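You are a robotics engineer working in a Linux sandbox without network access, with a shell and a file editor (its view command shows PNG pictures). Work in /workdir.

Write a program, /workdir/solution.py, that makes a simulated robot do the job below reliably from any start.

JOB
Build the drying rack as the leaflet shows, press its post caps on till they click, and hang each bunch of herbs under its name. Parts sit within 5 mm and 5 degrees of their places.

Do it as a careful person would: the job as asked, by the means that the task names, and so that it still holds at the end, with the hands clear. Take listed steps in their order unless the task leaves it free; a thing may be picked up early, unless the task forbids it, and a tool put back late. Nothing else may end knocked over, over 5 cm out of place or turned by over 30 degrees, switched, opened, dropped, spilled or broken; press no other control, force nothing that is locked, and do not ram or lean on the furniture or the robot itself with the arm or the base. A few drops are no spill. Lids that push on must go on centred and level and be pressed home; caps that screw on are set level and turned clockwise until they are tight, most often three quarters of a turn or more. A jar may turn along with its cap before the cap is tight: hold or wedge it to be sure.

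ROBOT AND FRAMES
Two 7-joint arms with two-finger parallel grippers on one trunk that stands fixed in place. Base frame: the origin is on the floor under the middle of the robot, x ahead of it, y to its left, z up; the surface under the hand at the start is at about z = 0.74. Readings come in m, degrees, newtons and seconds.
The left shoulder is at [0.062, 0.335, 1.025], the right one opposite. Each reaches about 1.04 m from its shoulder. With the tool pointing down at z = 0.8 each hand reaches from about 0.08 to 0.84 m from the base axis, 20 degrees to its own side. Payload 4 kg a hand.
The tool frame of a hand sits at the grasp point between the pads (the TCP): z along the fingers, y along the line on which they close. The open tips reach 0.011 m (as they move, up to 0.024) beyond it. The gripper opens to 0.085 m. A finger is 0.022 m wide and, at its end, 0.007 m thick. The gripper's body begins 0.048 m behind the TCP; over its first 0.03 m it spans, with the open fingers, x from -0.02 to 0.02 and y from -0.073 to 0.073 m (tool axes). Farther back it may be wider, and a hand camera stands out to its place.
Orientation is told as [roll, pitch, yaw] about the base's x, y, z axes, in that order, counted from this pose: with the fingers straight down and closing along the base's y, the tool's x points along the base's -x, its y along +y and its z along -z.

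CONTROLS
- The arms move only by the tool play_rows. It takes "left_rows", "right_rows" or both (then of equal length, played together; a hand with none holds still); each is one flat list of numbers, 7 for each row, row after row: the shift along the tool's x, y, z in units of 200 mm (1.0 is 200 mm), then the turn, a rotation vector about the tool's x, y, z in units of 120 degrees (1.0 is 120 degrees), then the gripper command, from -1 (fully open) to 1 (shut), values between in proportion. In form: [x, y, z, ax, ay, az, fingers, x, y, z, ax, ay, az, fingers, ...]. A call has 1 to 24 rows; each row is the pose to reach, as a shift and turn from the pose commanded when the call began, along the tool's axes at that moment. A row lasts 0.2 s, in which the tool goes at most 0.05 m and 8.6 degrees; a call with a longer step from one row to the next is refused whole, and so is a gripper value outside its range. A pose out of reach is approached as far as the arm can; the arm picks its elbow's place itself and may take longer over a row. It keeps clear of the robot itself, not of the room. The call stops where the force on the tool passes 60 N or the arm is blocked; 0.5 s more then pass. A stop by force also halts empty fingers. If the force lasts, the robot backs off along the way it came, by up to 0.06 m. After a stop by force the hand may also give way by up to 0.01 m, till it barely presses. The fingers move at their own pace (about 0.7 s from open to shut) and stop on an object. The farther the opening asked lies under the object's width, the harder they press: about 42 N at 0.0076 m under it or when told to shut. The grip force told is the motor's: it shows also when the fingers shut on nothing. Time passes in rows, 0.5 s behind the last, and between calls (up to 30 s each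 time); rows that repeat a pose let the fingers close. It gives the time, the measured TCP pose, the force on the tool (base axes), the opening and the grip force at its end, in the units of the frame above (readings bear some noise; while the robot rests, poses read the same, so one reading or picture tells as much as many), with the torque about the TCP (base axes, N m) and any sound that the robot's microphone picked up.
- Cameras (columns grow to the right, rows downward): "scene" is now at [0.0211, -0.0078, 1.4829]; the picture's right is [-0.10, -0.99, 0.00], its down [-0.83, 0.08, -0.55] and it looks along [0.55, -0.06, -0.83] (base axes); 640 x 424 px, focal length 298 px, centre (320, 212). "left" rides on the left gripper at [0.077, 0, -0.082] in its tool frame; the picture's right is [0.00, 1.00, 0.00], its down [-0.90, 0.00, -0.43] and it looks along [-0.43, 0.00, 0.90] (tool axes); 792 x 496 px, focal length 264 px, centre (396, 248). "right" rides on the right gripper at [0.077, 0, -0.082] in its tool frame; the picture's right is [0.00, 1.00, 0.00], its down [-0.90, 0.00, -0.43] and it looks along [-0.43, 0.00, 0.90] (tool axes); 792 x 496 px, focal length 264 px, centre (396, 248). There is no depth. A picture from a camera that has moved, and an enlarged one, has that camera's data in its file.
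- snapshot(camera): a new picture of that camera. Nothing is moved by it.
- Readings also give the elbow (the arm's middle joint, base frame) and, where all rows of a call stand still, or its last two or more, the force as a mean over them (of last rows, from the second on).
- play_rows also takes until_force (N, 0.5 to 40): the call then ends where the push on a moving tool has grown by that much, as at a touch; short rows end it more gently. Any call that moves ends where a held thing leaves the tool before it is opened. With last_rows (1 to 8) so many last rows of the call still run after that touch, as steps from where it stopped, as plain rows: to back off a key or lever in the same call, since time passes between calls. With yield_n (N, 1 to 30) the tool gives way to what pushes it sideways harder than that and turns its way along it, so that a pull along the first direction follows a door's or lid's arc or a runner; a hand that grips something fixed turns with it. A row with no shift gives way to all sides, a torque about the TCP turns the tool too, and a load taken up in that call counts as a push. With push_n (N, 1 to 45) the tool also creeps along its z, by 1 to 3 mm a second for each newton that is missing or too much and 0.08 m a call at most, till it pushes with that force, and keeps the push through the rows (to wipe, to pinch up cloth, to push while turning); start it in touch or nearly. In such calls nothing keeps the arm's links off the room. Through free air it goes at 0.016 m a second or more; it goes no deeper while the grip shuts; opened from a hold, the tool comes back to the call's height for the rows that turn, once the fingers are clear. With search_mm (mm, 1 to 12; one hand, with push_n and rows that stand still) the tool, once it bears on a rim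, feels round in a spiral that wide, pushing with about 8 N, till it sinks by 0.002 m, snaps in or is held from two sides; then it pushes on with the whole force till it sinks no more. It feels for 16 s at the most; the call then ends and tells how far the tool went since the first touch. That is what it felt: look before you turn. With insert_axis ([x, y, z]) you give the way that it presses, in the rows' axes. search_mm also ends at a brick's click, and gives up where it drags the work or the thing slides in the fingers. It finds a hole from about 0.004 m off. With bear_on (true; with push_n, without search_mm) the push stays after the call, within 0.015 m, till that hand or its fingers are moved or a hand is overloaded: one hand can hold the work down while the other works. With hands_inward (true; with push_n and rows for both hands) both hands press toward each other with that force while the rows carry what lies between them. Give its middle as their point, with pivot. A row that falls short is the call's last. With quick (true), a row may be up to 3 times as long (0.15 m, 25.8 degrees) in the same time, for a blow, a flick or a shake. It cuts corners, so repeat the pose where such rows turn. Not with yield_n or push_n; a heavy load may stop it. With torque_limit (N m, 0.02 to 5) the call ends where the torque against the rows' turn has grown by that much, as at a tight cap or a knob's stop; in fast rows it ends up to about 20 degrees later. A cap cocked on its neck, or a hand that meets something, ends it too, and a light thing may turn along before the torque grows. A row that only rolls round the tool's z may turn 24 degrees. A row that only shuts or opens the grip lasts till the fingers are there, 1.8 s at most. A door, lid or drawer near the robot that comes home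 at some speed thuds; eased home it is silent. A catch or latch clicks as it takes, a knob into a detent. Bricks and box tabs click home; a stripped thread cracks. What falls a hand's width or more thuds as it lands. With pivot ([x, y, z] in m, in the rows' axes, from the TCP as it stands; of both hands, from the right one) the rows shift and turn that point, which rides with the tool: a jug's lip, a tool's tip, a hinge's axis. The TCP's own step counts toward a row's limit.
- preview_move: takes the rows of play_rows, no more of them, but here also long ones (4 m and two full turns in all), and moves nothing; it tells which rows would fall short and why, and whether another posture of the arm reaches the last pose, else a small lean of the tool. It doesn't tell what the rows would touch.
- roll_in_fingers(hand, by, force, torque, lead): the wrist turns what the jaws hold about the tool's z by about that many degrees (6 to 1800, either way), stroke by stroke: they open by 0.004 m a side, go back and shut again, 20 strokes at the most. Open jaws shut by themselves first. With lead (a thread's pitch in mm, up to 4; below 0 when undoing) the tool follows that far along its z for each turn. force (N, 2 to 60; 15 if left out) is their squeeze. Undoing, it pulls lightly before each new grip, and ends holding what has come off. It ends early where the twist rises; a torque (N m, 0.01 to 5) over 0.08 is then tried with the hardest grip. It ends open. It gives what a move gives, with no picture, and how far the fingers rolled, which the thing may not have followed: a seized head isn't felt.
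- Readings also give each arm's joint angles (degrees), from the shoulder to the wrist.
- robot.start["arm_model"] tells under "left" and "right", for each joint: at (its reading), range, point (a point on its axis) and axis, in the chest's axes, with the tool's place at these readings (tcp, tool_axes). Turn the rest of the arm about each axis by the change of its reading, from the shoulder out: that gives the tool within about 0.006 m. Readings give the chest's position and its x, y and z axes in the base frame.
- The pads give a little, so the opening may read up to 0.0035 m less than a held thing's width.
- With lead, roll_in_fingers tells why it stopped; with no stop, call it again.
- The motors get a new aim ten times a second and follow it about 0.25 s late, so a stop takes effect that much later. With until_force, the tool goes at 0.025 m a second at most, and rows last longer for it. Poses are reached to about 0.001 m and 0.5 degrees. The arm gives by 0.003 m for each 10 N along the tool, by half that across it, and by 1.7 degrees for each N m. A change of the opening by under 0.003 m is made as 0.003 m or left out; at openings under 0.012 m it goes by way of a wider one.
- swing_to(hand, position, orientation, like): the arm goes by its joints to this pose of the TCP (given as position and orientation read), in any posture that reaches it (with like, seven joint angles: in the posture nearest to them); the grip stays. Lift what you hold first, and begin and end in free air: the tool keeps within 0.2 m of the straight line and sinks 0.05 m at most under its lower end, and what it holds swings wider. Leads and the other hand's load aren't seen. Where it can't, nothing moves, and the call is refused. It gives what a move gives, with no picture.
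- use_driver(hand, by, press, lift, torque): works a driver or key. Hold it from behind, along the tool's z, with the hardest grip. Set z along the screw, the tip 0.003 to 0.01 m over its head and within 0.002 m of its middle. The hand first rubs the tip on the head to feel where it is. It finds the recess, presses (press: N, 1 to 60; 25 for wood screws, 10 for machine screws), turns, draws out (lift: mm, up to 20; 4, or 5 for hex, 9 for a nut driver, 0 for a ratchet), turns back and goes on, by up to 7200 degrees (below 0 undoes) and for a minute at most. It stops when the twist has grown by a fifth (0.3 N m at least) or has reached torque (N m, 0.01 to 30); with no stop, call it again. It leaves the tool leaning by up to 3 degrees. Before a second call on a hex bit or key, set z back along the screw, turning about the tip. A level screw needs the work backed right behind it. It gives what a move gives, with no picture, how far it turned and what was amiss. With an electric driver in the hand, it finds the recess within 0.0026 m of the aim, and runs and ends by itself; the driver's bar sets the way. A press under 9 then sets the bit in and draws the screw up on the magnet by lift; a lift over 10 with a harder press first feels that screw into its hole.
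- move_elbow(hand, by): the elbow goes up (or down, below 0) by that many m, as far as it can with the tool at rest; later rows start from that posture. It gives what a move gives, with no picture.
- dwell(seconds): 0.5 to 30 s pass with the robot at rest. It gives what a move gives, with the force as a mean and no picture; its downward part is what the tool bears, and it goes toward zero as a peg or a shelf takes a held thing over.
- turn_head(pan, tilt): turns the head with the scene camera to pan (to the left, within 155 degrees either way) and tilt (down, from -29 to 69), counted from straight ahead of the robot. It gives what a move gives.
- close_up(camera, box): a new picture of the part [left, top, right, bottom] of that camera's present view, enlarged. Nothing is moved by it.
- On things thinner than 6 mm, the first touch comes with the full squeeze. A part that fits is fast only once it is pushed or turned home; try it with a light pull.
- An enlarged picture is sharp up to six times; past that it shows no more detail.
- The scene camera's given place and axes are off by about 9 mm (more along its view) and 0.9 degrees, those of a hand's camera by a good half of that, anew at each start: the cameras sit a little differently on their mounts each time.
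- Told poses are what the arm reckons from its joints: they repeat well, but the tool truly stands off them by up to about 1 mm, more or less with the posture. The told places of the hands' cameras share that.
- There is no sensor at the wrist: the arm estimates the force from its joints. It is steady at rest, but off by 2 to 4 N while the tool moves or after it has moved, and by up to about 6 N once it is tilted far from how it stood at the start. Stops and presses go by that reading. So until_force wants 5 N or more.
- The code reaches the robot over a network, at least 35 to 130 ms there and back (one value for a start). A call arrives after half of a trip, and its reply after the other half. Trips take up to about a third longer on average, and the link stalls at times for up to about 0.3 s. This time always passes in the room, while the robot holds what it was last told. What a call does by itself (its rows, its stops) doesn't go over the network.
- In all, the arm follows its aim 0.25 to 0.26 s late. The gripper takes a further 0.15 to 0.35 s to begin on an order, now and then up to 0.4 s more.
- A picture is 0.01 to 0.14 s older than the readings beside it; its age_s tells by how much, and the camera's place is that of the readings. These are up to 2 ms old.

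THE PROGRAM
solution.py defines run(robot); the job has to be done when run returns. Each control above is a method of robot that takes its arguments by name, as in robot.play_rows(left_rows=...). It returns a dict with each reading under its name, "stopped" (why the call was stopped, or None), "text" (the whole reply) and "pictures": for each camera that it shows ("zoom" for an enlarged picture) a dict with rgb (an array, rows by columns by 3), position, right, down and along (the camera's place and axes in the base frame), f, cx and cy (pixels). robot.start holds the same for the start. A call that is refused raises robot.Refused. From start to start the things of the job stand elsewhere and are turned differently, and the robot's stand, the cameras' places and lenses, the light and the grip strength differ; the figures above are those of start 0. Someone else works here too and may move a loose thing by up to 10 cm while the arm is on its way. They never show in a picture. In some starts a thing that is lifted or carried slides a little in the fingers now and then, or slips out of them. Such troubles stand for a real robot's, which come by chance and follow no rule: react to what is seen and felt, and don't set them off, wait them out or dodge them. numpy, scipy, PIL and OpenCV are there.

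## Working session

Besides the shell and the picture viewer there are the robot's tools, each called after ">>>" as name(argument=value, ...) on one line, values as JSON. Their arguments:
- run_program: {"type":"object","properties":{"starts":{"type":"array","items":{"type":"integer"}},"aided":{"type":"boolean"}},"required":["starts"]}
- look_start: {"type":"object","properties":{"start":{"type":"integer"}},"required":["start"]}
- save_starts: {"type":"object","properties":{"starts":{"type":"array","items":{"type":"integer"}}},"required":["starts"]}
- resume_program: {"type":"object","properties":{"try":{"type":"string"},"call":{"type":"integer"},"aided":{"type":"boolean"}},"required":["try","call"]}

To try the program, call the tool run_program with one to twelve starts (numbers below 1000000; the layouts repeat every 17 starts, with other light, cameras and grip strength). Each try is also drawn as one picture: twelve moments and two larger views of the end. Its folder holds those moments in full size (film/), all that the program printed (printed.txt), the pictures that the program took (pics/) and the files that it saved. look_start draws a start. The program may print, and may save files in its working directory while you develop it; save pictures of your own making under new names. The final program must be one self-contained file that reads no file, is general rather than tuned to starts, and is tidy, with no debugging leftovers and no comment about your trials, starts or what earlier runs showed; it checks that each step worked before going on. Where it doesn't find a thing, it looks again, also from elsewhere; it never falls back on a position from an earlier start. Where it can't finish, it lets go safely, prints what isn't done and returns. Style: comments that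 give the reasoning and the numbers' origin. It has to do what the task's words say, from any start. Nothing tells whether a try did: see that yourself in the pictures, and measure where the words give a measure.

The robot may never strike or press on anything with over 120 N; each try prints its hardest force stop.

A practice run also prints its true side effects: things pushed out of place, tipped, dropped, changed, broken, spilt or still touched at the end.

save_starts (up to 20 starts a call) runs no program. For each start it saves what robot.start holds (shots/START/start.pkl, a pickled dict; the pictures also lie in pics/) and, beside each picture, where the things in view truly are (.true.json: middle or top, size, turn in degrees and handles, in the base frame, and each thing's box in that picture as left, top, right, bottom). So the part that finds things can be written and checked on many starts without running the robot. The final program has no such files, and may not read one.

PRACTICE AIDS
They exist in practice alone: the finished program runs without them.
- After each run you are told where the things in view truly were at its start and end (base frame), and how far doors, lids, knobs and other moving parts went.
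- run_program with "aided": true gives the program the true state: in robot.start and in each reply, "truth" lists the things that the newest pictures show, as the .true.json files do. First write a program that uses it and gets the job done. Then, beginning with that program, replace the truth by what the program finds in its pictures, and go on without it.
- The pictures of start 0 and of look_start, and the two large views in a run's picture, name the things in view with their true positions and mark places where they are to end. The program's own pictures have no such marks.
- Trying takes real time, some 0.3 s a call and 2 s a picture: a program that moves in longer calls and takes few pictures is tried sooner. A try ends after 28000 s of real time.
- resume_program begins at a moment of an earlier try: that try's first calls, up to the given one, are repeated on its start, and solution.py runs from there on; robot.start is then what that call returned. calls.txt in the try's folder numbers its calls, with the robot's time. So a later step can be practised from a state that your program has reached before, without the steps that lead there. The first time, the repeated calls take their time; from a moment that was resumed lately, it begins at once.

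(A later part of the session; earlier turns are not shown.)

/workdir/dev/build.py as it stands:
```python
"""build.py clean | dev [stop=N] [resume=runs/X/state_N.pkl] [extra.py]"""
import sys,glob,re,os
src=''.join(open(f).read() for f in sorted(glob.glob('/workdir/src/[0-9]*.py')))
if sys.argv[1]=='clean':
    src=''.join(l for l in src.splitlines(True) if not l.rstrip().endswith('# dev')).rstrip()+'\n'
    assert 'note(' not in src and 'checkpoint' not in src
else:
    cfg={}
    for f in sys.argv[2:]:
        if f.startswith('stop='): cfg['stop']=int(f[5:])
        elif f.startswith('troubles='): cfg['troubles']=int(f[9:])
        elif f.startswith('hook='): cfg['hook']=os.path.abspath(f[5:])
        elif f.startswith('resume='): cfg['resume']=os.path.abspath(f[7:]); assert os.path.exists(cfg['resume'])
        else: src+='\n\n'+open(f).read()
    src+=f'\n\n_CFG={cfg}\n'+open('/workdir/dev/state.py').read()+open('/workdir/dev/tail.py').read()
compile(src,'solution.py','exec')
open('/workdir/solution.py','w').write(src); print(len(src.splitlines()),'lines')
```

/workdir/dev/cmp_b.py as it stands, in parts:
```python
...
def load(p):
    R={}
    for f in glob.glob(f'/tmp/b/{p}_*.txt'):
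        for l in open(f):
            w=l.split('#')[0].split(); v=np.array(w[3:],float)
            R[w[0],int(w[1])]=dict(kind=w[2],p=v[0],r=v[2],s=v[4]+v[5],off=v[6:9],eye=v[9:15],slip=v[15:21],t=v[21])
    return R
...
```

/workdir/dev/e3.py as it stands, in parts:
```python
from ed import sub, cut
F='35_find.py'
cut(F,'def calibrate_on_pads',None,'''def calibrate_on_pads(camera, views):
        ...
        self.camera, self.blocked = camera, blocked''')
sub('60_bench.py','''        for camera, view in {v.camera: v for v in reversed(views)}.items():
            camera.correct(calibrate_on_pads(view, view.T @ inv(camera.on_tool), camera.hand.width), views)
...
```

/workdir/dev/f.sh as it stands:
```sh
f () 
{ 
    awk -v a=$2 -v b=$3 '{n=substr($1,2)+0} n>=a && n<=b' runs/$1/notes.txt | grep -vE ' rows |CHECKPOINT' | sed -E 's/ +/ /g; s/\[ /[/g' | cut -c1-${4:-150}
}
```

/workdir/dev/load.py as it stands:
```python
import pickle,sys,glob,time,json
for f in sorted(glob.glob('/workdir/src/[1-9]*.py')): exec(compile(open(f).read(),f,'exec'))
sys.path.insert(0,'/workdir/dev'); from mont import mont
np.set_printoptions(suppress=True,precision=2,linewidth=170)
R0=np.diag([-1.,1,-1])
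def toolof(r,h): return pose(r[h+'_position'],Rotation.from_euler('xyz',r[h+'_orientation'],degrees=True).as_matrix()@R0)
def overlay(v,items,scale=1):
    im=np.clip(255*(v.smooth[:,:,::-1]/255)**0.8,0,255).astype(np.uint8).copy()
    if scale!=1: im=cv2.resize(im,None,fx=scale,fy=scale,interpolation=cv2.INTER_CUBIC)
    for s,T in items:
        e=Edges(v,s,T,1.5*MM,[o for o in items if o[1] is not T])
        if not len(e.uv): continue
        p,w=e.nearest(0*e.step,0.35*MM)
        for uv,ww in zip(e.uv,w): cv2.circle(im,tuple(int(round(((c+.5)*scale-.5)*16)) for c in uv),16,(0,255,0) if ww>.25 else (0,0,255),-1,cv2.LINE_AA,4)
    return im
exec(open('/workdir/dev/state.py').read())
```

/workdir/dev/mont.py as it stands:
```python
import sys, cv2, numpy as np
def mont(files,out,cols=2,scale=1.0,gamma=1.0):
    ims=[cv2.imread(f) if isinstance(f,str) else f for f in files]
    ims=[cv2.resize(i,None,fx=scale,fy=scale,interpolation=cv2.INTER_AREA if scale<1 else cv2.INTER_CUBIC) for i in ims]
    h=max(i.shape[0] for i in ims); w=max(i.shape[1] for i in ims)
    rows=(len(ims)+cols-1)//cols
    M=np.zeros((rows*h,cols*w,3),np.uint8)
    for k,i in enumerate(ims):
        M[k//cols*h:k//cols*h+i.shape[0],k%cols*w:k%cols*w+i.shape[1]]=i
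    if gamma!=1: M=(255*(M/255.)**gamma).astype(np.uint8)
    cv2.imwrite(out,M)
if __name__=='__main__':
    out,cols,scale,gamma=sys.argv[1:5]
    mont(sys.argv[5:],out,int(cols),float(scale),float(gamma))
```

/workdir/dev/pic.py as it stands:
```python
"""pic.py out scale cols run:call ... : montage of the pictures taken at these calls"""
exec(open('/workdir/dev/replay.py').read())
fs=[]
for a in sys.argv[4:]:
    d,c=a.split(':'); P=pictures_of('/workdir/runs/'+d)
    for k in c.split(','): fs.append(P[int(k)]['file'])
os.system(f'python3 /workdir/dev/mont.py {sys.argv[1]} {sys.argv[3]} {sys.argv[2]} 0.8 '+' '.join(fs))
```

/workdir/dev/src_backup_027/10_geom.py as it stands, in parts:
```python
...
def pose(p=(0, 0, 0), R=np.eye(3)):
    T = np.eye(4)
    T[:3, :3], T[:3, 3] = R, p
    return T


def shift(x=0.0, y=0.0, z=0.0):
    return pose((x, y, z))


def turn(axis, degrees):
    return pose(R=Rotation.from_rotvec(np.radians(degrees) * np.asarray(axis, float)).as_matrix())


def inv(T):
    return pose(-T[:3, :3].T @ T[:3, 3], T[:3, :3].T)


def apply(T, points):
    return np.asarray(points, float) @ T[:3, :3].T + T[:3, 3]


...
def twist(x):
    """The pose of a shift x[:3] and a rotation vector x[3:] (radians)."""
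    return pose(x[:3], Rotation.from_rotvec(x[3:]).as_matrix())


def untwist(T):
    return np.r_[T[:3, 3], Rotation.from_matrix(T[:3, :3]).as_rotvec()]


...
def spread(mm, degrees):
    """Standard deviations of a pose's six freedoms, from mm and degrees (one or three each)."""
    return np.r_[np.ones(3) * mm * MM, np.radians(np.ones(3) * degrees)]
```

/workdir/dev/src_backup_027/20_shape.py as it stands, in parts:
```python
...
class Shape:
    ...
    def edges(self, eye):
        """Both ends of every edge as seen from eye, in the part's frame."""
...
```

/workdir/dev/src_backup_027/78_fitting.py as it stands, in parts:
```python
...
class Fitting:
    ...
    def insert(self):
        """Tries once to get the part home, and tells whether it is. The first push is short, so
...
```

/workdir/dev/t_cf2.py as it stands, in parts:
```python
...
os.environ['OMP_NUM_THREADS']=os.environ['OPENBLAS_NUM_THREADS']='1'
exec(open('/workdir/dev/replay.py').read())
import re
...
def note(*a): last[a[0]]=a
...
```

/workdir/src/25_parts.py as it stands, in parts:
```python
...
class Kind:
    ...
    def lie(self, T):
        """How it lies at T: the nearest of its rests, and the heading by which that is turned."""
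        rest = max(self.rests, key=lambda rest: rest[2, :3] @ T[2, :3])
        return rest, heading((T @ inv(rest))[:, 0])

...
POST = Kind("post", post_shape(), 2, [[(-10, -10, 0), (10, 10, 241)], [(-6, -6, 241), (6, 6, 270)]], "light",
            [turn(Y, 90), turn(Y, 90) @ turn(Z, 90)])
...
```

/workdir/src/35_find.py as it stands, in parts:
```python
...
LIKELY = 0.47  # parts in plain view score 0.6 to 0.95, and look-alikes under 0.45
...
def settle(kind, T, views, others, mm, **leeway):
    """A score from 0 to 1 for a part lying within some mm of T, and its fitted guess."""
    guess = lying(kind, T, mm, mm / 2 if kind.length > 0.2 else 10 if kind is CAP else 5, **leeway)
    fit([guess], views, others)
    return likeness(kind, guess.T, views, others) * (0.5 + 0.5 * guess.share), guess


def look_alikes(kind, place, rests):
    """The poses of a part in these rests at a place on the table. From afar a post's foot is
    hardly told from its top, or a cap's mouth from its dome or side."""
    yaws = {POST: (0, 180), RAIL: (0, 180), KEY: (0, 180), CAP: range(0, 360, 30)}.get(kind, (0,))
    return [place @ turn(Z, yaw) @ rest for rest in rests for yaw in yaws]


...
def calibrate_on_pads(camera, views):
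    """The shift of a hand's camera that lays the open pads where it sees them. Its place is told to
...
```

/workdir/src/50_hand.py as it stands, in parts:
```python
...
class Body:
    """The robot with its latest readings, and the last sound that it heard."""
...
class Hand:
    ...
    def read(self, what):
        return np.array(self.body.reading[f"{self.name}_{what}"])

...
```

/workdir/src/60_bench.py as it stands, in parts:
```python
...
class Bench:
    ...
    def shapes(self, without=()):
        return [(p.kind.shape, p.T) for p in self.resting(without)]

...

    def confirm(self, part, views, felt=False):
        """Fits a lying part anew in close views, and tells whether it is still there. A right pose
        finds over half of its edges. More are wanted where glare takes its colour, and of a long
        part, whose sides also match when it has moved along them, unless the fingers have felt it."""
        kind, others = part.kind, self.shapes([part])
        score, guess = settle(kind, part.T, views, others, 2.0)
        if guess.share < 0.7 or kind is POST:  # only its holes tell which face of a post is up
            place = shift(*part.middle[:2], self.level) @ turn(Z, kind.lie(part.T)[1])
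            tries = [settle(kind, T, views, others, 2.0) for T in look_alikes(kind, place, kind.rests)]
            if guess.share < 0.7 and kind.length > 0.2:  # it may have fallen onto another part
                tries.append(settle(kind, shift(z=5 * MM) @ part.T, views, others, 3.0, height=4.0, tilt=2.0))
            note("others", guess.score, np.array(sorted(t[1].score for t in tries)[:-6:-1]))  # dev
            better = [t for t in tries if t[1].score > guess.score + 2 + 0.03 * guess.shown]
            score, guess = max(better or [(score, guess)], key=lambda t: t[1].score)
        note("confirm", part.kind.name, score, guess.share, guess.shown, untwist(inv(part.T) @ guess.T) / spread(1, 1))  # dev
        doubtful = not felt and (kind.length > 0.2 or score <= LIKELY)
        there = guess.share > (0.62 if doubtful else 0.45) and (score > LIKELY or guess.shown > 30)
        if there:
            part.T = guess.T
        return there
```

View /workdir/pics/m.png

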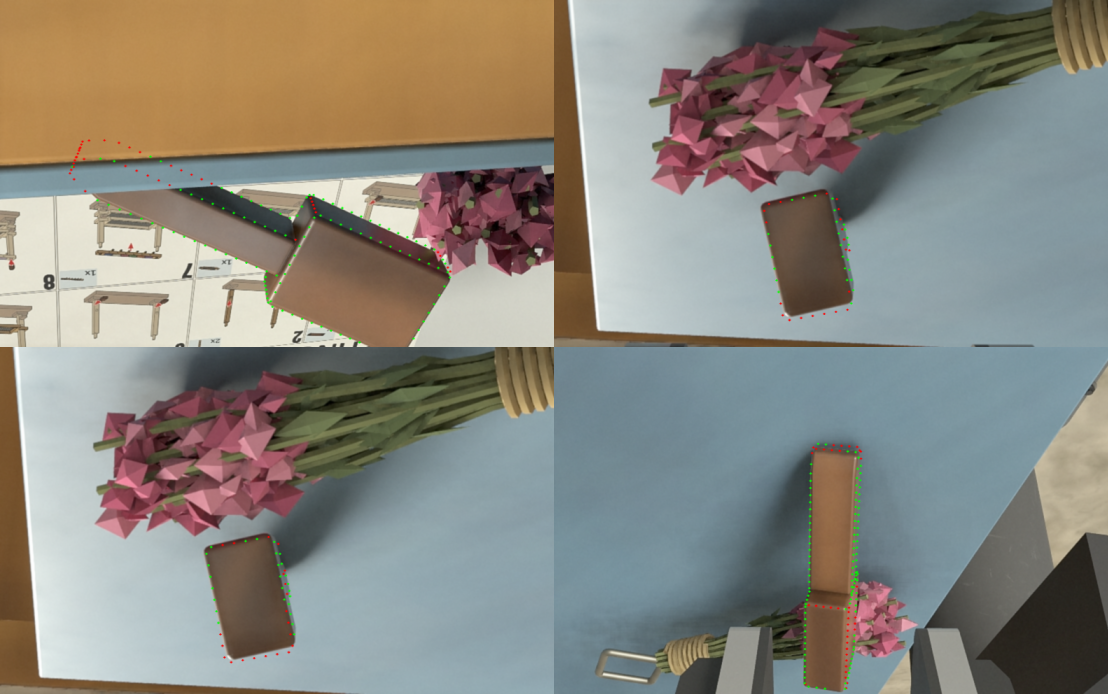

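```bash
cd /workdir; python3 - <<'E'
import sys; sys.path.insert(0,'/workdir/dev'); from ed import sub, cut
cut('60_bench.py','''    def confirm(self, part, views, felt=False):''',None,'''    def confirm(self, part, views, felt=False):
        """Fits a lying part anew in close views, and tells whether it is still there. A right pose
        finds over half of its edges. More are wanted where glare takes its colour, and of a long
        part, whose sides also match when it has moved along them, unless the fingers have felt it."""
        kind, others = part.kind, self.shapes([part])
        place = shift(*part.middle[:2], self.level) @ turn(Z, kind.lie(part.T)[1])
        poses = look_alikes(kind, place, kind.rests)

        def improved(old, tries):
            note("others", old[1].score, np.array(sorted(t[1].score for t in tries)[:-6:-1]))  # dev
            better = [t for t in tries if t[1].score > old[1].score + 2 + 0.03 * old[1].shown]
            return max(better or [old], key=lambda t: t[1].score)

        score, guess = settle(kind, part.T, views, others, 2.0)
        if guess.share < 0.5 or not felt and (guess.share < 0.7 or kind is POST):  # only its holes tell a post's faces apart
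            score, guess = improved((score, guess), [settle(kind, T, views, others, 2.0) for T in poses])
        if guess.share < (0.5 if felt else 0.62):
            score, guess = improved((score, guess), settle_aslant(kind, [part.T] + poses, views, others))
        note("confirm", part.kind.name, score, guess.share, guess.shown, untwist(inv(part.T) @ guess.T) / spread(1, 1))  # dev
        doubtful = not felt and (kind.length > 0.2 or score <= LIKELY)
        there = guess.share > (0.62 if doubtful else 0.45) and (score > LIKELY or guess.shown > 30)
        if there:
            part.T = guess.T
        return there

''')
sub('35_find.py','''def look_alikes(kind, place, rests):''','''def settle_aslant(kind, poses, views, others):
    """The good fits of a part that has fallen with one end onto another, some 20 mm high, near
    one of these poses. With so much freedom, half of the edges may match by chance."""
    rng, tilt, tries = np.random.default_rng(0), min(10, np.degrees(0.01 / kind.length)), []
    for T in itertools.islice(itertools.cycle(poses), 100):
        middle = pose(apply(T, kind.middle))
        T = shift(z=rng.uniform(0, 0.012)) @ middle @ twist(rng.normal(size=6) * spread(2, 1.5 * tilt)) @ inv(middle) @ T
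        tries.append(settle(kind, T, views, others, 3.0, height=4.0, tilt=tilt))
    return [t for t in tries if t[1].share > 0.65]


def look_alikes(kind, place, rests):''')
E
python3 dev/t_cf2.py runs/029_start103 runs/027_start111 runs/027_start112 runs/023_start47 runs/023_start3[469] > /tmp/a.txt 2>&1 & python3 dev/t_cf2.py runs/025_start{48,52,54,55,58,60,61} runs/026_start7[135] > /tmp/b.txt 2>&1; wait; cut -c1-170 /tmp/a.txt /tmp/b.txt
```

```text
Traceback (most recent call last):
  File "/workdir/dev/t_cf2.py", line 17, in <module>
    if w[0]=='confirm' and state:
                           ^^^^^
NameError: name 'state' is not defined. Did you mean: 'start'?
025_start61 56 rail  False 0.14 0.09 old 0.97 ang 0 0 tilt 0 147 [-42.] 3.8
026_start71 57 rail  False 0.06 0.29 old 0.95 ang 0 0 tilt 0 54 [-11.] 3.9
026_start71 490 bunch  False 0.0 0.49 old 0.52 ang 0 14 tilt 90 2 [-1.] 2.5
026_start71 577 bunch  False 0.0 0.05 old 0.05 ang 0 12 tilt 93 -137 [-17.] 2.4
026_start75 413 cap  True 0.91 0.82 old 0.62 ang 178 88 tilt 90 19 [ 0. 17. 15. 14.  6.  6.] 1.0
026_start75 458 cap  True 0.88 0.78 old 0.76 ang 93 93 tilt 90 20 [ 4. 16. 14.  7.  6.  6.] 1.1
```

```bash
cd /workdir; sed -i 's/^    B=None$/    B=None; state=0/' dev/t_cf2.py; python3 dev/t_cf2.py runs/029_start103 runs/027_start111 runs/027_start112 runs/023_start47 > /tmp/a.txt 2>&1 & python3 dev/t_cf2.py runs/023_start3[469] runs/023_start4[028] > /tmp/b.txt 2>&1; wait; cut -c1-170 /tmp/a.txt /tmp/b.txt; . dev/f.sh; f 026_start71 486 496; f 026_start75 410 420;  python3 dev/pic.py pics/m.png 0.55 2 026_start71:490 026_start75:413
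```

```text
029_start103 275 key  True 0.41 0.89 old 0.32 ang 80 7 tilt 79 -164 [-8. 21.] 3.1
029_start103 366 key felt True 0.7 0.65 old 0.71 ang 0 180 tilt 90 10 [0 0] 0.0
027_start111 77 post felt False 0.5 0.34 old 0.34 ang 0 0 tilt 90 -93 [-3.] 2.4
027_start112 234 key  False 0.0 0.0 old 0.0 ang 0 0 tilt 0 -114 [-34.] 3.0
023_start47 55 rail  False 0.04 0.19 old 0.93 ang 0 0 tilt 0 55 [-22.] 3.2
023_start47 381 rail  False 0.2 0.31 old 0.24 ang 0 180 tilt 0 40 [-11.] 4.6
023_start36 83 rail  False 0.04 0.07 old 0.91 ang 0 0 tilt 0 59 [-48.] 3.8
023_start48 100 post  False 0.08 0.12 old 0.24 ang 0 180 tilt 90 -90 [-15.] 2.7
[490 845s] others 0.52 []
[490 845s] confirm bunch 0.0 0.52 71 [14.37 -1.34 -0.84 1.16 13.78 0.17]
[490 845s] TROUBLE the bunch is not where it lay
[493 849s] bunch [0.84 0.02 0.02]
[493 849s] fill the bunch for peg 1 right 3.54 [0.71 -0.31 0.75]
[496 854s] confirm bunch 0.85 0.7 64 [1.06 5.27 -0.25 -2.11 2. -0.73]
[413 719s] others 0.4 [0.19 0.6 0.6 0.54 0.25 0.25 0.13 0.21 0.58 0.62 0.24]
[413 719s] confirm cap 0.74 0.62 50 [10.44 -0.11 9.52 0.01 -88.31 0. ]
[413 719s] TROUBLE the cap does not lie as it seemed to
[413 719s] fill the left cap left 2.78 [0.45 0.23 0.75]
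[413 719s] swing left 2 [6. 54.1 19.3 65.2 -12.9 41. -10.8] to [3.61 23.75 -28.64 136.94 85.35 23.27 -113.98] 1.13
[418 728s] confirm cap 0.91 0.81 48 [-0.67 0.14 0.16 0.01 -0.42 -0. ]
```

View /workdir/pics/m.png

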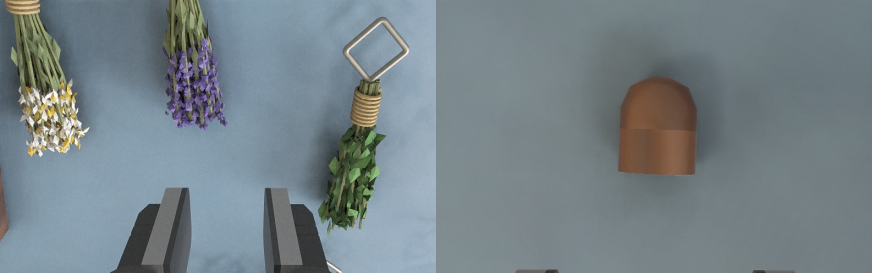

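```bash
cd /workdir; cat src/40_kin.py src/45_clear.py; python3 dev/build.py clean; awk 'length>120' solution.py | wc -l;  awk 'length>130 {print FILENAME":"NR": "length}' solution.py | wc -l; python3 -m pyflakes solution.py 2>&1 | head; python3 -m pycodestyle --version
```

```text
# ---------------------------------------------------------------- kinematics

class Chain:
    """One arm's joints, from robot.start["arm_model"]. Joint angles are in degrees, and all
    methods work on many postures at once."""

    def __init__(self, model, chest):
        self.rest = np.array(model["at"])
        self.low, self.high = np.array(model["range"]).T
        self.points = apply(chest, model["point"])
        self.axes = unit(np.array(model["axis"]) @ chest[:3, :3].T)
        self.tool = chest @ pose(model["tcp"], Rotation.from_matrix(np.array(model["tool_axes"]).T).as_matrix())
        self.cross = np.array([np.cross(np.eye(3), a) for a in self.axes])
        self.shoulder, self.wrist = self.points[1], apply(inv(self.tool), self.points[5])
        self.span = np.linalg.norm(np.diff(self.points[[1, 3, 5]], axis=0), axis=1).sum()

    def forward(self, q):
        """Tool poses, and each joint's point and axis."""
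        q = np.radians(np.atleast_2d(q) - self.rest)
        R, t = np.tile(np.eye(3), (len(q), 1, 1)), np.zeros((len(q), 3))
        points, axes = np.zeros((2, len(q), 7, 3))
        for j, K in enumerate(self.cross):
            points[:, j], axes[:, j] = R @ self.points[j] + t, R @ self.axes[j]
            R = R @ (np.eye(3) + np.sin(q[:, j, None, None]) * K + (1 - np.cos(q[:, j, None, None])) * (K @ K))
            t = points[:, j] - R @ self.points[j]
        T = np.tile(np.eye(4), (len(q), 1, 1))
        T[:, :3, :3], T[:, :3, 3] = R @ self.tool[:3, :3], R @ self.tool[:3, 3] + t
        return T, points, axes

    def solve(self, targets, q, steps=12):
        """Damped least squares from the postures q. Returns postures, and which of them arrive."""
        q = np.array(np.atleast_2d(q), float)
        targets = np.broadcast_to(targets, (len(q), 4, 4))
        lever = np.r_[1, 1, 1, 0.3, 0.3, 0.3]  # a turn counts at the hand's length
        for step in range(steps + 1):
            T, points, axes = self.forward(q)
            spin = Rotation.from_matrix(targets[:, :3, :3] @ T[:, :3, :3].transpose(0, 2, 1)).as_rotvec()
            error = np.hstack([targets[:, :3, 3] - T[:, :3, 3], spin]) * lever
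            size = np.linalg.norm(error, axis=1)
            if step == steps or size.max() < 0.2 * MM:
                return q, size < 1 * MM
            J = np.concatenate([np.cross(axes, T[:, None, :3, 3] - points), axes], axis=2) * lever
            damping = (1e-4 + 0.1 * size ** 2)[:, None, None] * np.eye(6)
            q += np.degrees(J @ np.linalg.solve(J.transpose(0, 2, 1) @ J + damping, error[..., None]))[..., 0]

    def strain(self, q):
        """How awkward postures are: near a joint's stop, arm stretched, wrist straight, or elbow
        low or turned in. Infinite within 4 degrees of a stop or 15 of a straight elbow."""
        q = np.atleast_2d(q)
        room = np.minimum(q - self.low, self.high - q)
        elbow = self.forward(q)[1][:, 3]
        cost = np.sum(np.maximum(0, 1 - room / (30, 30, 30, 20, 30, 25, 25)) ** 2, axis=1) * 3
        cost += np.maximum(0, 1 - q[:, 3] / 45) ** 2 * 6 + np.maximum(0, 1 - np.abs(q[:, 5]) / 25) ** 2
        cost += ((self.shoulder[2] + 0.42 - elbow[:, 2]) / 0.35) ** 2 + (q[:, 2] / 130) ** 2
        cost += (np.maximum(0, 0.2 - elbow[:, 1] * np.sign(self.shoulder[1])) / 0.2) ** 2
        return np.where((room.min(1) > 4) & (q[:, 3] > 15), cost, np.inf)

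    def stretch(self, poses):
        """The share of the arm's length that the furthest of these poses takes."""
        return np.linalg.norm(np.array([apply(T, self.wrist) for T in poses]) - self.shoulder, axis=1).max() / self.span

    def postures(self, target):
        """Different postures that reach a pose, the easiest first."""
        limits = (-70, 10, -60, 40, -150, -100, -170), (70, 80, 60, 120, 150, 100, 170)
        q, arrived = self.solve(target, np.random.default_rng(0).uniform(*limits, (60, 7)), 20)
        q = wrap(q)
        cost = np.where(arrived, self.strain(q), np.inf)
        kept = []
        for i in np.argsort(cost)[:np.isfinite(cost).sum()]:
            if all(np.abs(q[i] - k).max() > 12 for k in kept):
                kept.append(q[i])
        return np.array(kept).reshape(-1, 7)

    def trace(self, q, poses):
        """The postures (steps, starts, 7) through which the arm follows poses from each start q,
        and the greatest strain on each way. The arm moves its joints as little as it can."""
        steps, fine = [np.atleast_2d(q)], True
        for T in poses:
            q, arrived = self.solve(T, steps[-1], 5)
            fine &= arrived & (np.abs(q - steps[-1]).max(1) < 25)
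            steps.append(q)
        steps = np.array(steps[1:])
        return steps, np.where(fine, self.strain(steps.reshape(-1, 7)).reshape(len(steps), -1).max(0), np.inf)


def stride(A, B, step, degrees):
    """How many steps of this length and turn lie between two poses."""
    distance, angle = apart(A, B)
    return max(distance / step, angle / degrees)


def straight(poses, step=0.03, degrees=6):
    """Poses close together along the straight moves from each of these to the next."""
    filled = [poses[0]]
    for A, B in zip(poses, poses[1:]):
        count = int(stride(A, B, step, degrees)) + 1
        filled += [between(A, B, (i + 1) / count) for i in range(count)]
    return filled


def paced(poses, step, degrees):
    """Rows along poses, none longer than these steps, speeding up and slowing down over two
    rows. Each list is for one call, and repeats its last row so that the arm settles."""
    way = np.cumsum([0] + [stride(A, B, step, degrees) + 1e-9 for A, B in zip(poses, poses[1:])])
    calls = int(way[-1] / 20) + 1
    for part in range(calls):
        length = way[-1] / calls
        count = int(np.ceil(length)) + (2 if length > 2 else 1 if length > 0.3 else 0)
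        speeds = np.minimum(np.minimum(np.arange(count) + 1, count - np.arange(count)), 3)
        marks = np.interp(length * (part + np.cumsum(speeds) / speeds.sum()), way, np.arange(len(poses)))
        index = np.minimum(marks.astype(int), len(poses) - 2)
        rows = [between(poses[i], poses[i + 1], mark - i) for i, mark in zip(index, marks)]
        yield rows + rows[-1:]


# ---------------------------------------------------------------- keeping clear

def hand_balls(opening):
    """A gripper with its camera and wrist as balls (x, y, z, radius) in the tool frame."""
    y, z = opening / 2 / MM, tip_reach(opening) / MM
    balls = [(0, 0, -92, 42), (0, 0, -130, 47), (0, 0, -175, 50), (0, 0, -220, 50), (0, 0, -265, 52),
             (77, 0, -90, 24), (50, 0, -112, 26), (-45, 0, -100, 22)]
    for s in (-1, 1):
        balls += [(x, s * (y + 3.8), z - back, 3.8) for x in (-7.2, 0, 7.2) for back in (3.8, 13, 22, 31)]
        balls += [(x, s * (y + 9.7), z - back, 3.8) for x in (-3.5, 3.5) for back in (8.5, 17, 26, 34)]
        balls += [(0, s * (y + 14), z - 47, 14), (60, s * 25, -155, 33), (0, s * 22, -68, 22)]
        balls += [(x, s * (0.6 * y + 34), -62, 15) for x in (-6, 6)]
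    return np.array(balls) * MM


def placed(balls, poses):
    """Balls given in a frame, for each of that frame's poses."""
    poses = np.reshape(poses, (-1, 4, 4))
    centres = balls[:, :3] @ poses[:, :3, :3].transpose(0, 2, 1) + poses[:, None, :3, 3]
    return np.concatenate([centres, np.broadcast_to(balls[:, 3:], centres.shape[:2] + (1,))], axis=2)


def behind(balls, points, eye):
    """Which points the balls hide from eye."""
    far, near = np.linalg.norm(points - eye, axis=1), np.linalg.norm(balls[:, :3] - eye, axis=1)
    cone = np.sqrt(np.maximum(0, 1 - (balls[:, 3] / near) ** 2)).astype(np.float32)
    cosines = unit(points - eye).astype(np.float32) @ unit(balls[:, :3] - eye).T.astype(np.float32)
    return ((cosines > cone) & (far[:, None] > near)).any(1)


class Obstacles:
    """What a hand must keep clear of: things as (boxes, pose), and balls."""

    FAR = 0.04  # wider gaps are not told apart

    def __init__(self, things, balls):
        boxes = [(apply(T, box.mean(0)), T[:3, :3], np.ptp(box, axis=0) / 2, 0) for some, T in things for box in some]
        boxes += [(ball[:3], np.eye(3), np.zeros(3), ball[3]) for ball in balls]
        self.centres, self.axes, self.halves, self.radii = map(np.array, zip(*boxes))
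        self.sizes = np.linalg.norm(self.halves, axis=1) + self.radii

    def gap(self, balls):
        """The least gap for each set of balls (sets, balls, 4)."""
        flat = balls.reshape(-1, 4)
        b, o = np.nonzero(cdist(flat[:, :3], self.centres) < flat[:, 3:] + self.sizes + self.FAR)
        local = np.einsum("ni,nij->nj", flat[b, :3] - self.centres[o], self.axes[o])
        gaps = np.linalg.norm(np.maximum(np.abs(local) - self.halves[o], 0), axis=1) - flat[b, 3] - self.radii[o]
        least = np.full(len(balls), self.FAR)
        np.minimum.at(least, b // balls.shape[1], gaps)
        return least


2582 lines
43
9
python3.13: No module named pyflakes
python3.13: No module named pycodestyle
```

>>> save_starts(starts=[500,501,502,503,504,505,506,507,508,509,510,511,512,513,514,515,516,517,518,519])

```text
shots/500: start.pkl, pics/000_scene.true.json, pics/000_right.true.json, pics/000_left.true.json
shots/501: start.pkl, pics/000_scene.true.json, pics/000_right.true.json, pics/000_left.true.json
shots/502: start.pkl, pics/000_scene.true.json, pics/000_right.true.json, pics/000_left.true.json
shots/503: start.pkl, pics/000_scene.true.json, pics/000_right.true.json, pics/000_left.true.json
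shots/504: start.pkl, pics/000_scene.true.json, pics/000_right.true.json, pics/000_left.true.json
shots/505: start.pkl, pics/000_scene.true.json, pics/000_right.true.json, pics/000_left.true.json
shots/506: start.pkl, pics/000_scene.true.json, pics/000_right.true.json, pics/000_left.true.json
shots/507: start.pkl, pics/000_scene.true.json, pics/000_right.true.json, pics/000_left.true.json
shots/508: start.pkl, pics/000_scene.true.json, pics/000_right.true.json, pics/000_left.true.json
shots/509: start.pkl, pics/000_scene.true.json, pics/000_right.true.json, pics/000_left.true.json
shots/510: start.pkl, pics/000_scene.true.json, pics/000_right.true.json, pics/000_left.true.json
shots/511: start.pkl, pics/000_scene.true.json, pics/000_right.true.json, pics/000_left.true.json
shots/512: start.pkl, pics/000_scene.true.json, pics/000_right.true.json, pics/000_left.true.json
shots/513: start.pkl, pics/000_scene.true.json, pics/000_right.true.json, pics/000_left.true.json
shots/514: start.pkl, pics/000_scene.true.json, pics/000_right.true.json, pics/000_left.true.json
shots/515: start.pkl, pics/000_scene.true.json, pics/000_right.true.json, pics/000_left.true.json
shots/516: start.pkl, pics/000_scene.true.json, pics/000_right.true.json, pics/000_left.true.json
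shots/517: start.pkl, pics/000_scene.true.json, pics/000_right.true.json, pics/000_left.true.json
shots/518: start.pkl, pics/000_scene.true.json, pics/000_right.true.json, pics/000_left.true.json
shots/519: start.pkl, pics/000_scene.true.json, pics/000_right.true.json, pics/000_left.true.json
```

>>> save_starts(starts=[520,521,522,523,524,525,526,527,528,529,530,531,532,533,534,535,536,537,538,539])

```text
shots/520: start.pkl, pics/000_scene.true.json, pics/000_right.true.json, pics/000_left.true.json
shots/521: start.pkl, pics/000_scene.true.json, pics/000_right.true.json, pics/000_left.true.json
shots/522: start.pkl, pics/000_scene.true.json, pics/000_right.true.json, pics/000_left.true.json
shots/523: start.pkl, pics/000_scene.true.json, pics/000_right.true.json, pics/000_left.true.json
shots/524: start.pkl, pics/000_scene.true.json, pics/000_right.true.json, pics/000_left.true.json
shots/525: start.pkl, pics/000_scene.true.json, pics/000_right.true.json, pics/000_left.true.json
shots/526: start.pkl, pics/000_scene.true.json, pics/000_right.true.json, pics/000_left.true.json
shots/527: start.pkl, pics/000_scene.true.json, pics/000_right.true.json, pics/000_left.true.json
shots/528: start.pkl, pics/000_scene.true.json, pics/000_right.true.json, pics/000_left.true.json
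shots/529: start.pkl, pics/000_scene.true.json, pics/000_right.true.json, pics/000_left.true.json
shots/530: start.pkl, pics/000_scene.true.json, pics/000_right.true.json, pics/000_left.true.json
shots/531: start.pkl, pics/000_scene.true.json, pics/000_right.true.json, pics/000_left.true.json
shots/532: start.pkl, pics/000_scene.true.json, pics/000_right.true.json, pics/000_left.true.json
shots/533: start.pkl, pics/000_scene.true.json, pics/000_right.true.json, pics/000_left.true.json
shots/534: start.pkl, pics/000_scene.true.json, pics/000_right.true.json, pics/000_left.true.json
shots/535: start.pkl, pics/000_scene.true.json, pics/000_right.true.json, pics/000_left.true.json
shots/536: start.pkl, pics/000_scene.true.json, pics/000_right.true.json, pics/000_left.true.json
shots/537: start.pkl, pics/000_scene.true.json, pics/000_right.true.json, pics/000_left.true.json
shots/538: start.pkl, pics/000_scene.true.json, pics/000_right.true.json, pics/000_left.true.json
shots/539: start.pkl, pics/000_scene.true.json, pics/000_right.true.json, pics/000_left.true.json
```

>>> save_starts(starts=[540,541,542,543,544,545,546,547,548,549,550,551,552,553,554,555,556,557,558,559])

```text
shots/540: start.pkl, pics/000_scene.true.json, pics/000_right.true.json, pics/000_left.true.json
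shots/541: start.pkl, pics/000_scene.true.json, pics/000_right.true.json, pics/000_left.true.json
shots/542: start.pkl, pics/000_scene.true.json, pics/000_right.true.json, pics/000_left.true.json
shots/543: start.pkl, pics/000_scene.true.json, pics/000_right.true.json, pics/000_left.true.json
shots/544: start.pkl, pics/000_scene.true.json, pics/000_right.true.json, pics/000_left.true.json
shots/545: start.pkl, pics/000_scene.true.json, pics/000_right.true.json, pics/000_left.true.json
shots/546: start.pkl, pics/000_scene.true.json, pics/000_right.true.json, pics/000_left.true.json
shots/547: start.pkl, pics/000_scene.true.json, pics/000_right.true.json, pics/000_left.true.json
shots/548: start.pkl, pics/000_scene.true.json, pics/000_right.true.json, pics/000_left.true.json
shots/549: start.pkl, pics/000_scene.true.json, pics/000_right.true.json, pics/000_left.true.json
shots/550: start.pkl, pics/000_scene.true.json, pics/000_right.true.json, pics/000_left.true.json
shots/551: start.pkl, pics/000_scene.true.json, pics/000_right.true.json, pics/000_left.true.json
shots/552: start.pkl, pics/000_scene.true.json, pics/000_right.true.json, pics/000_left.true.json
shots/553: start.pkl, pics/000_scene.true.json, pics/000_right.true.json, pics/000_left.true.json
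shots/554: start.pkl, pics/000_scene.true.json, pics/000_right.true.json, pics/000_left.true.json
shots/555: start.pkl, pics/000_scene.true.json, pics/000_right.true.json, pics/000_left.true.json
shots/556: start.pkl, pics/000_scene.true.json, pics/000_right.true.json, pics/000_left.true.json
shots/557: start.pkl, pics/000_scene.true.json, pics/000_right.true.json, pics/000_left.true.json
shots/558: start.pkl, pics/000_scene.true.json, pics/000_right.true.json, pics/000_left.true.json
shots/559: start.pkl, pics/000_scene.true.json, pics/000_right.true.json, pics/000_left.true.json
```

```bash
cd /workdir; cat > dev/t_pad5.py <<'E'
import os
os.environ['OMP_NUM_THREADS']=os.environ['OPENBLAS_NUM_THREADS']='1'
exec(open('/workdir/dev/replay.py').read())
cv2.setNumThreads(1)
N=[]
def note(*a): N.append(a)
class R:
    def __init__(s,st): s.start=st
for i in range(int(sys.argv[1]),int(sys.argv[2])):
    b=Body(R(pickle.load(open(f'/workdir/shots/{i}/start.pkl','rb')))); out=[]
    for h in b.hands:
        try: calibrate_on_pads(h.camera,[h.camera.first])
        except Trouble as t: out.append(str(t))
        out+=[round(N[-1][1],2),N[-1][3].round(1),round(h.camera.first.f),np.median(h.camera.first.smooth).round()]
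    print(i,*out,flush=True)
E
python3 dev/t_pad5.py 500 530 > /tmp/a.txt & python3 dev/t_pad5.py 530 560 > /tmp/b.txt; wait; cat /tmp/a.txt /tmp/b.txt | awk '{print $2}' | sort | head -5 | tr '\n' ' '; cat /tmp/a.txt /tmp/b.txt | python3 -c "
import sys,re,numpy as np
A=np.array([[float(x) for x in re.findall(r'-?\d+\.?\d*',l)] for l in sys.stdin]); B=np.vstack([A[:,1:7],A[:,7:13]]); print(np.sort(B[:,0])[:8]); print(B.std(0),B.min(0),B.max(0)); print(A[np.minimum(A[:,1],A[:,7])<0.83])"; python3 dev/mont.py pics/m.png 10 0.3 1 shots/5[0-5]?/pics/000_scene.png
```

```text
0.89 0.89 0.9 0.9 0.9 [0.89 0.89 0.89 0.89 0.89 0.89 0.89 0.89]
[ 0.03551838  3.25961143  2.92008133  5.56429085  0.         15.25248386] [  0.89  -7.8   -8.5  -13.9  264.    80.  ] [  1.   10.3   6.7  11.7 264.  157. ]
[]
```

View /workdir/pics/m.png

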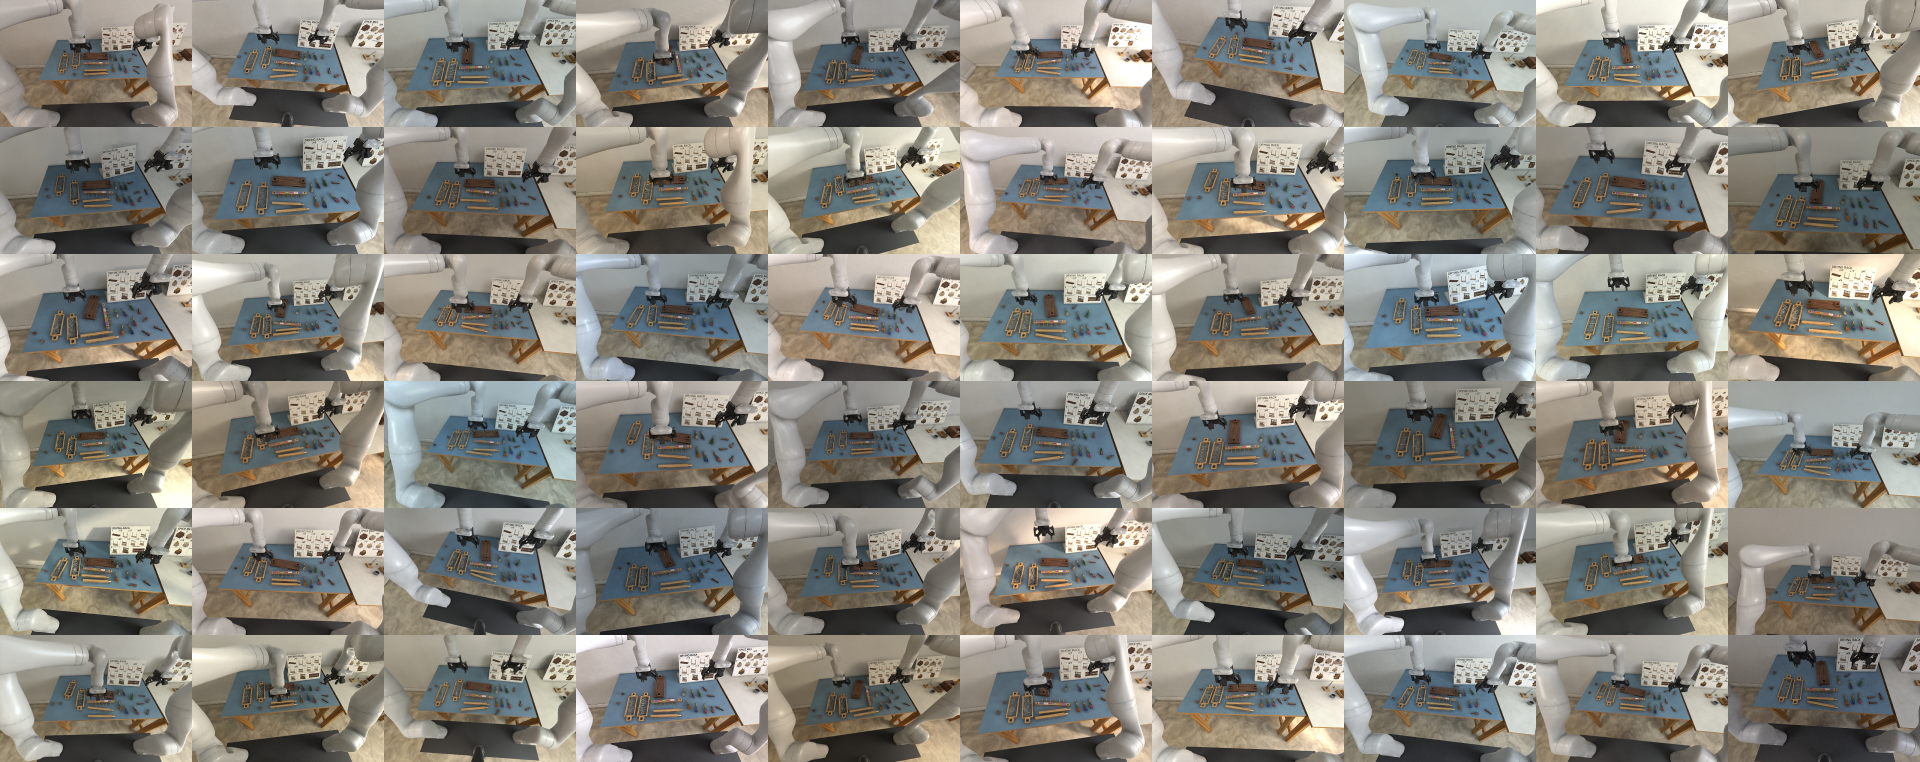

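```bash
cd /workdir; ls; wc -l src/*; cp -r src dev/src_backup_030; cat src/10_geom.py
```

```text
dev
pics
runs
shots
solution.py
src
start0
    79 src/10_geom.py
   122 src/20_shape.py
   175 src/25_parts.py
   229 src/30_fit.py
   252 src/35_find.py
   115 src/40_kin.py
    52 src/45_clear.py
   344 src/50_hand.py
   102 src/55_holds.py
   185 src/60_bench.py
   285 src/70_handling.py
    51 src/75_site.py
    99 src/76_rack.py
   200 src/78_fitting.py
   323 src/80_build.py
  2613 total
import copy
import itertools
from collections import Counter, namedtuple
from contextlib import suppress

import cv2
import numpy as np
from scipy.ndimage import binary_dilation, binary_fill_holes, binary_opening, distance_transform_edt, label
from scipy.optimize import linear_sum_assignment
from scipy.sparse import csr_matrix
from scipy.sparse.csgraph import dijkstra
from scipy.spatial.distance import cdist
from scipy.spatial.transform import Rotation

MM = 0.001
X, Y, Z = np.eye(3)


# ---------------------------------------------------------------- poses (4 x 4 matrices)

def pose(p=(0, 0, 0), R=np.eye(3)):
    T = np.eye(4)
    T[:3, :3], T[:3, 3] = R, p
    return T


def shift(x=0.0, y=0.0, z=0.0):
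    return pose((x, y, z))


def turn(axis, degrees):
    return pose(R=Rotation.from_rotvec(np.radians(degrees) * np.asarray(axis, float)).as_matrix())


def inv(T):
    return pose(-T[:3, :3].T @ T[:3, 3], T[:3, :3].T)


def apply(T, points):
    return np.asarray(points, float) @ T[:3, :3].T + T[:3, 3]


def unit(v):
    v = np.asarray(v, float)
    return v / (np.linalg.norm(v, axis=-1, keepdims=True) + 1e-12)


def twist(x):
    """The pose of a shift x[:3] and a rotation vector x[3:] (radians)."""
    return pose(x[:3], Rotation.from_rotvec(x[3:]).as_matrix())


def untwist(T):
    return np.r_[T[:3, 3], Rotation.from_matrix(T[:3, :3]).as_rotvec()]


def apart(A, B):
    """Distance (m) and angle (degrees) between two poses."""
    x = untwist(inv(A) @ B)
    return np.linalg.norm(x[:3]), np.degrees(np.linalg.norm(x[3:]))


def between(A, B, t):
    return A @ twist(t * untwist(inv(A) @ B))


def heading(v):
    return np.degrees(np.arctan2(v[1], v[0]))


def wrap(degrees):
    return (degrees + 180) % 360 - 180


def spread(mm, degrees):
    """Standard deviations of a pose's six freedoms, from mm and degrees (one or three each)."""
    return np.r_[np.ones(3) * mm * MM, np.radians(np.ones(3) * degrees)]
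```

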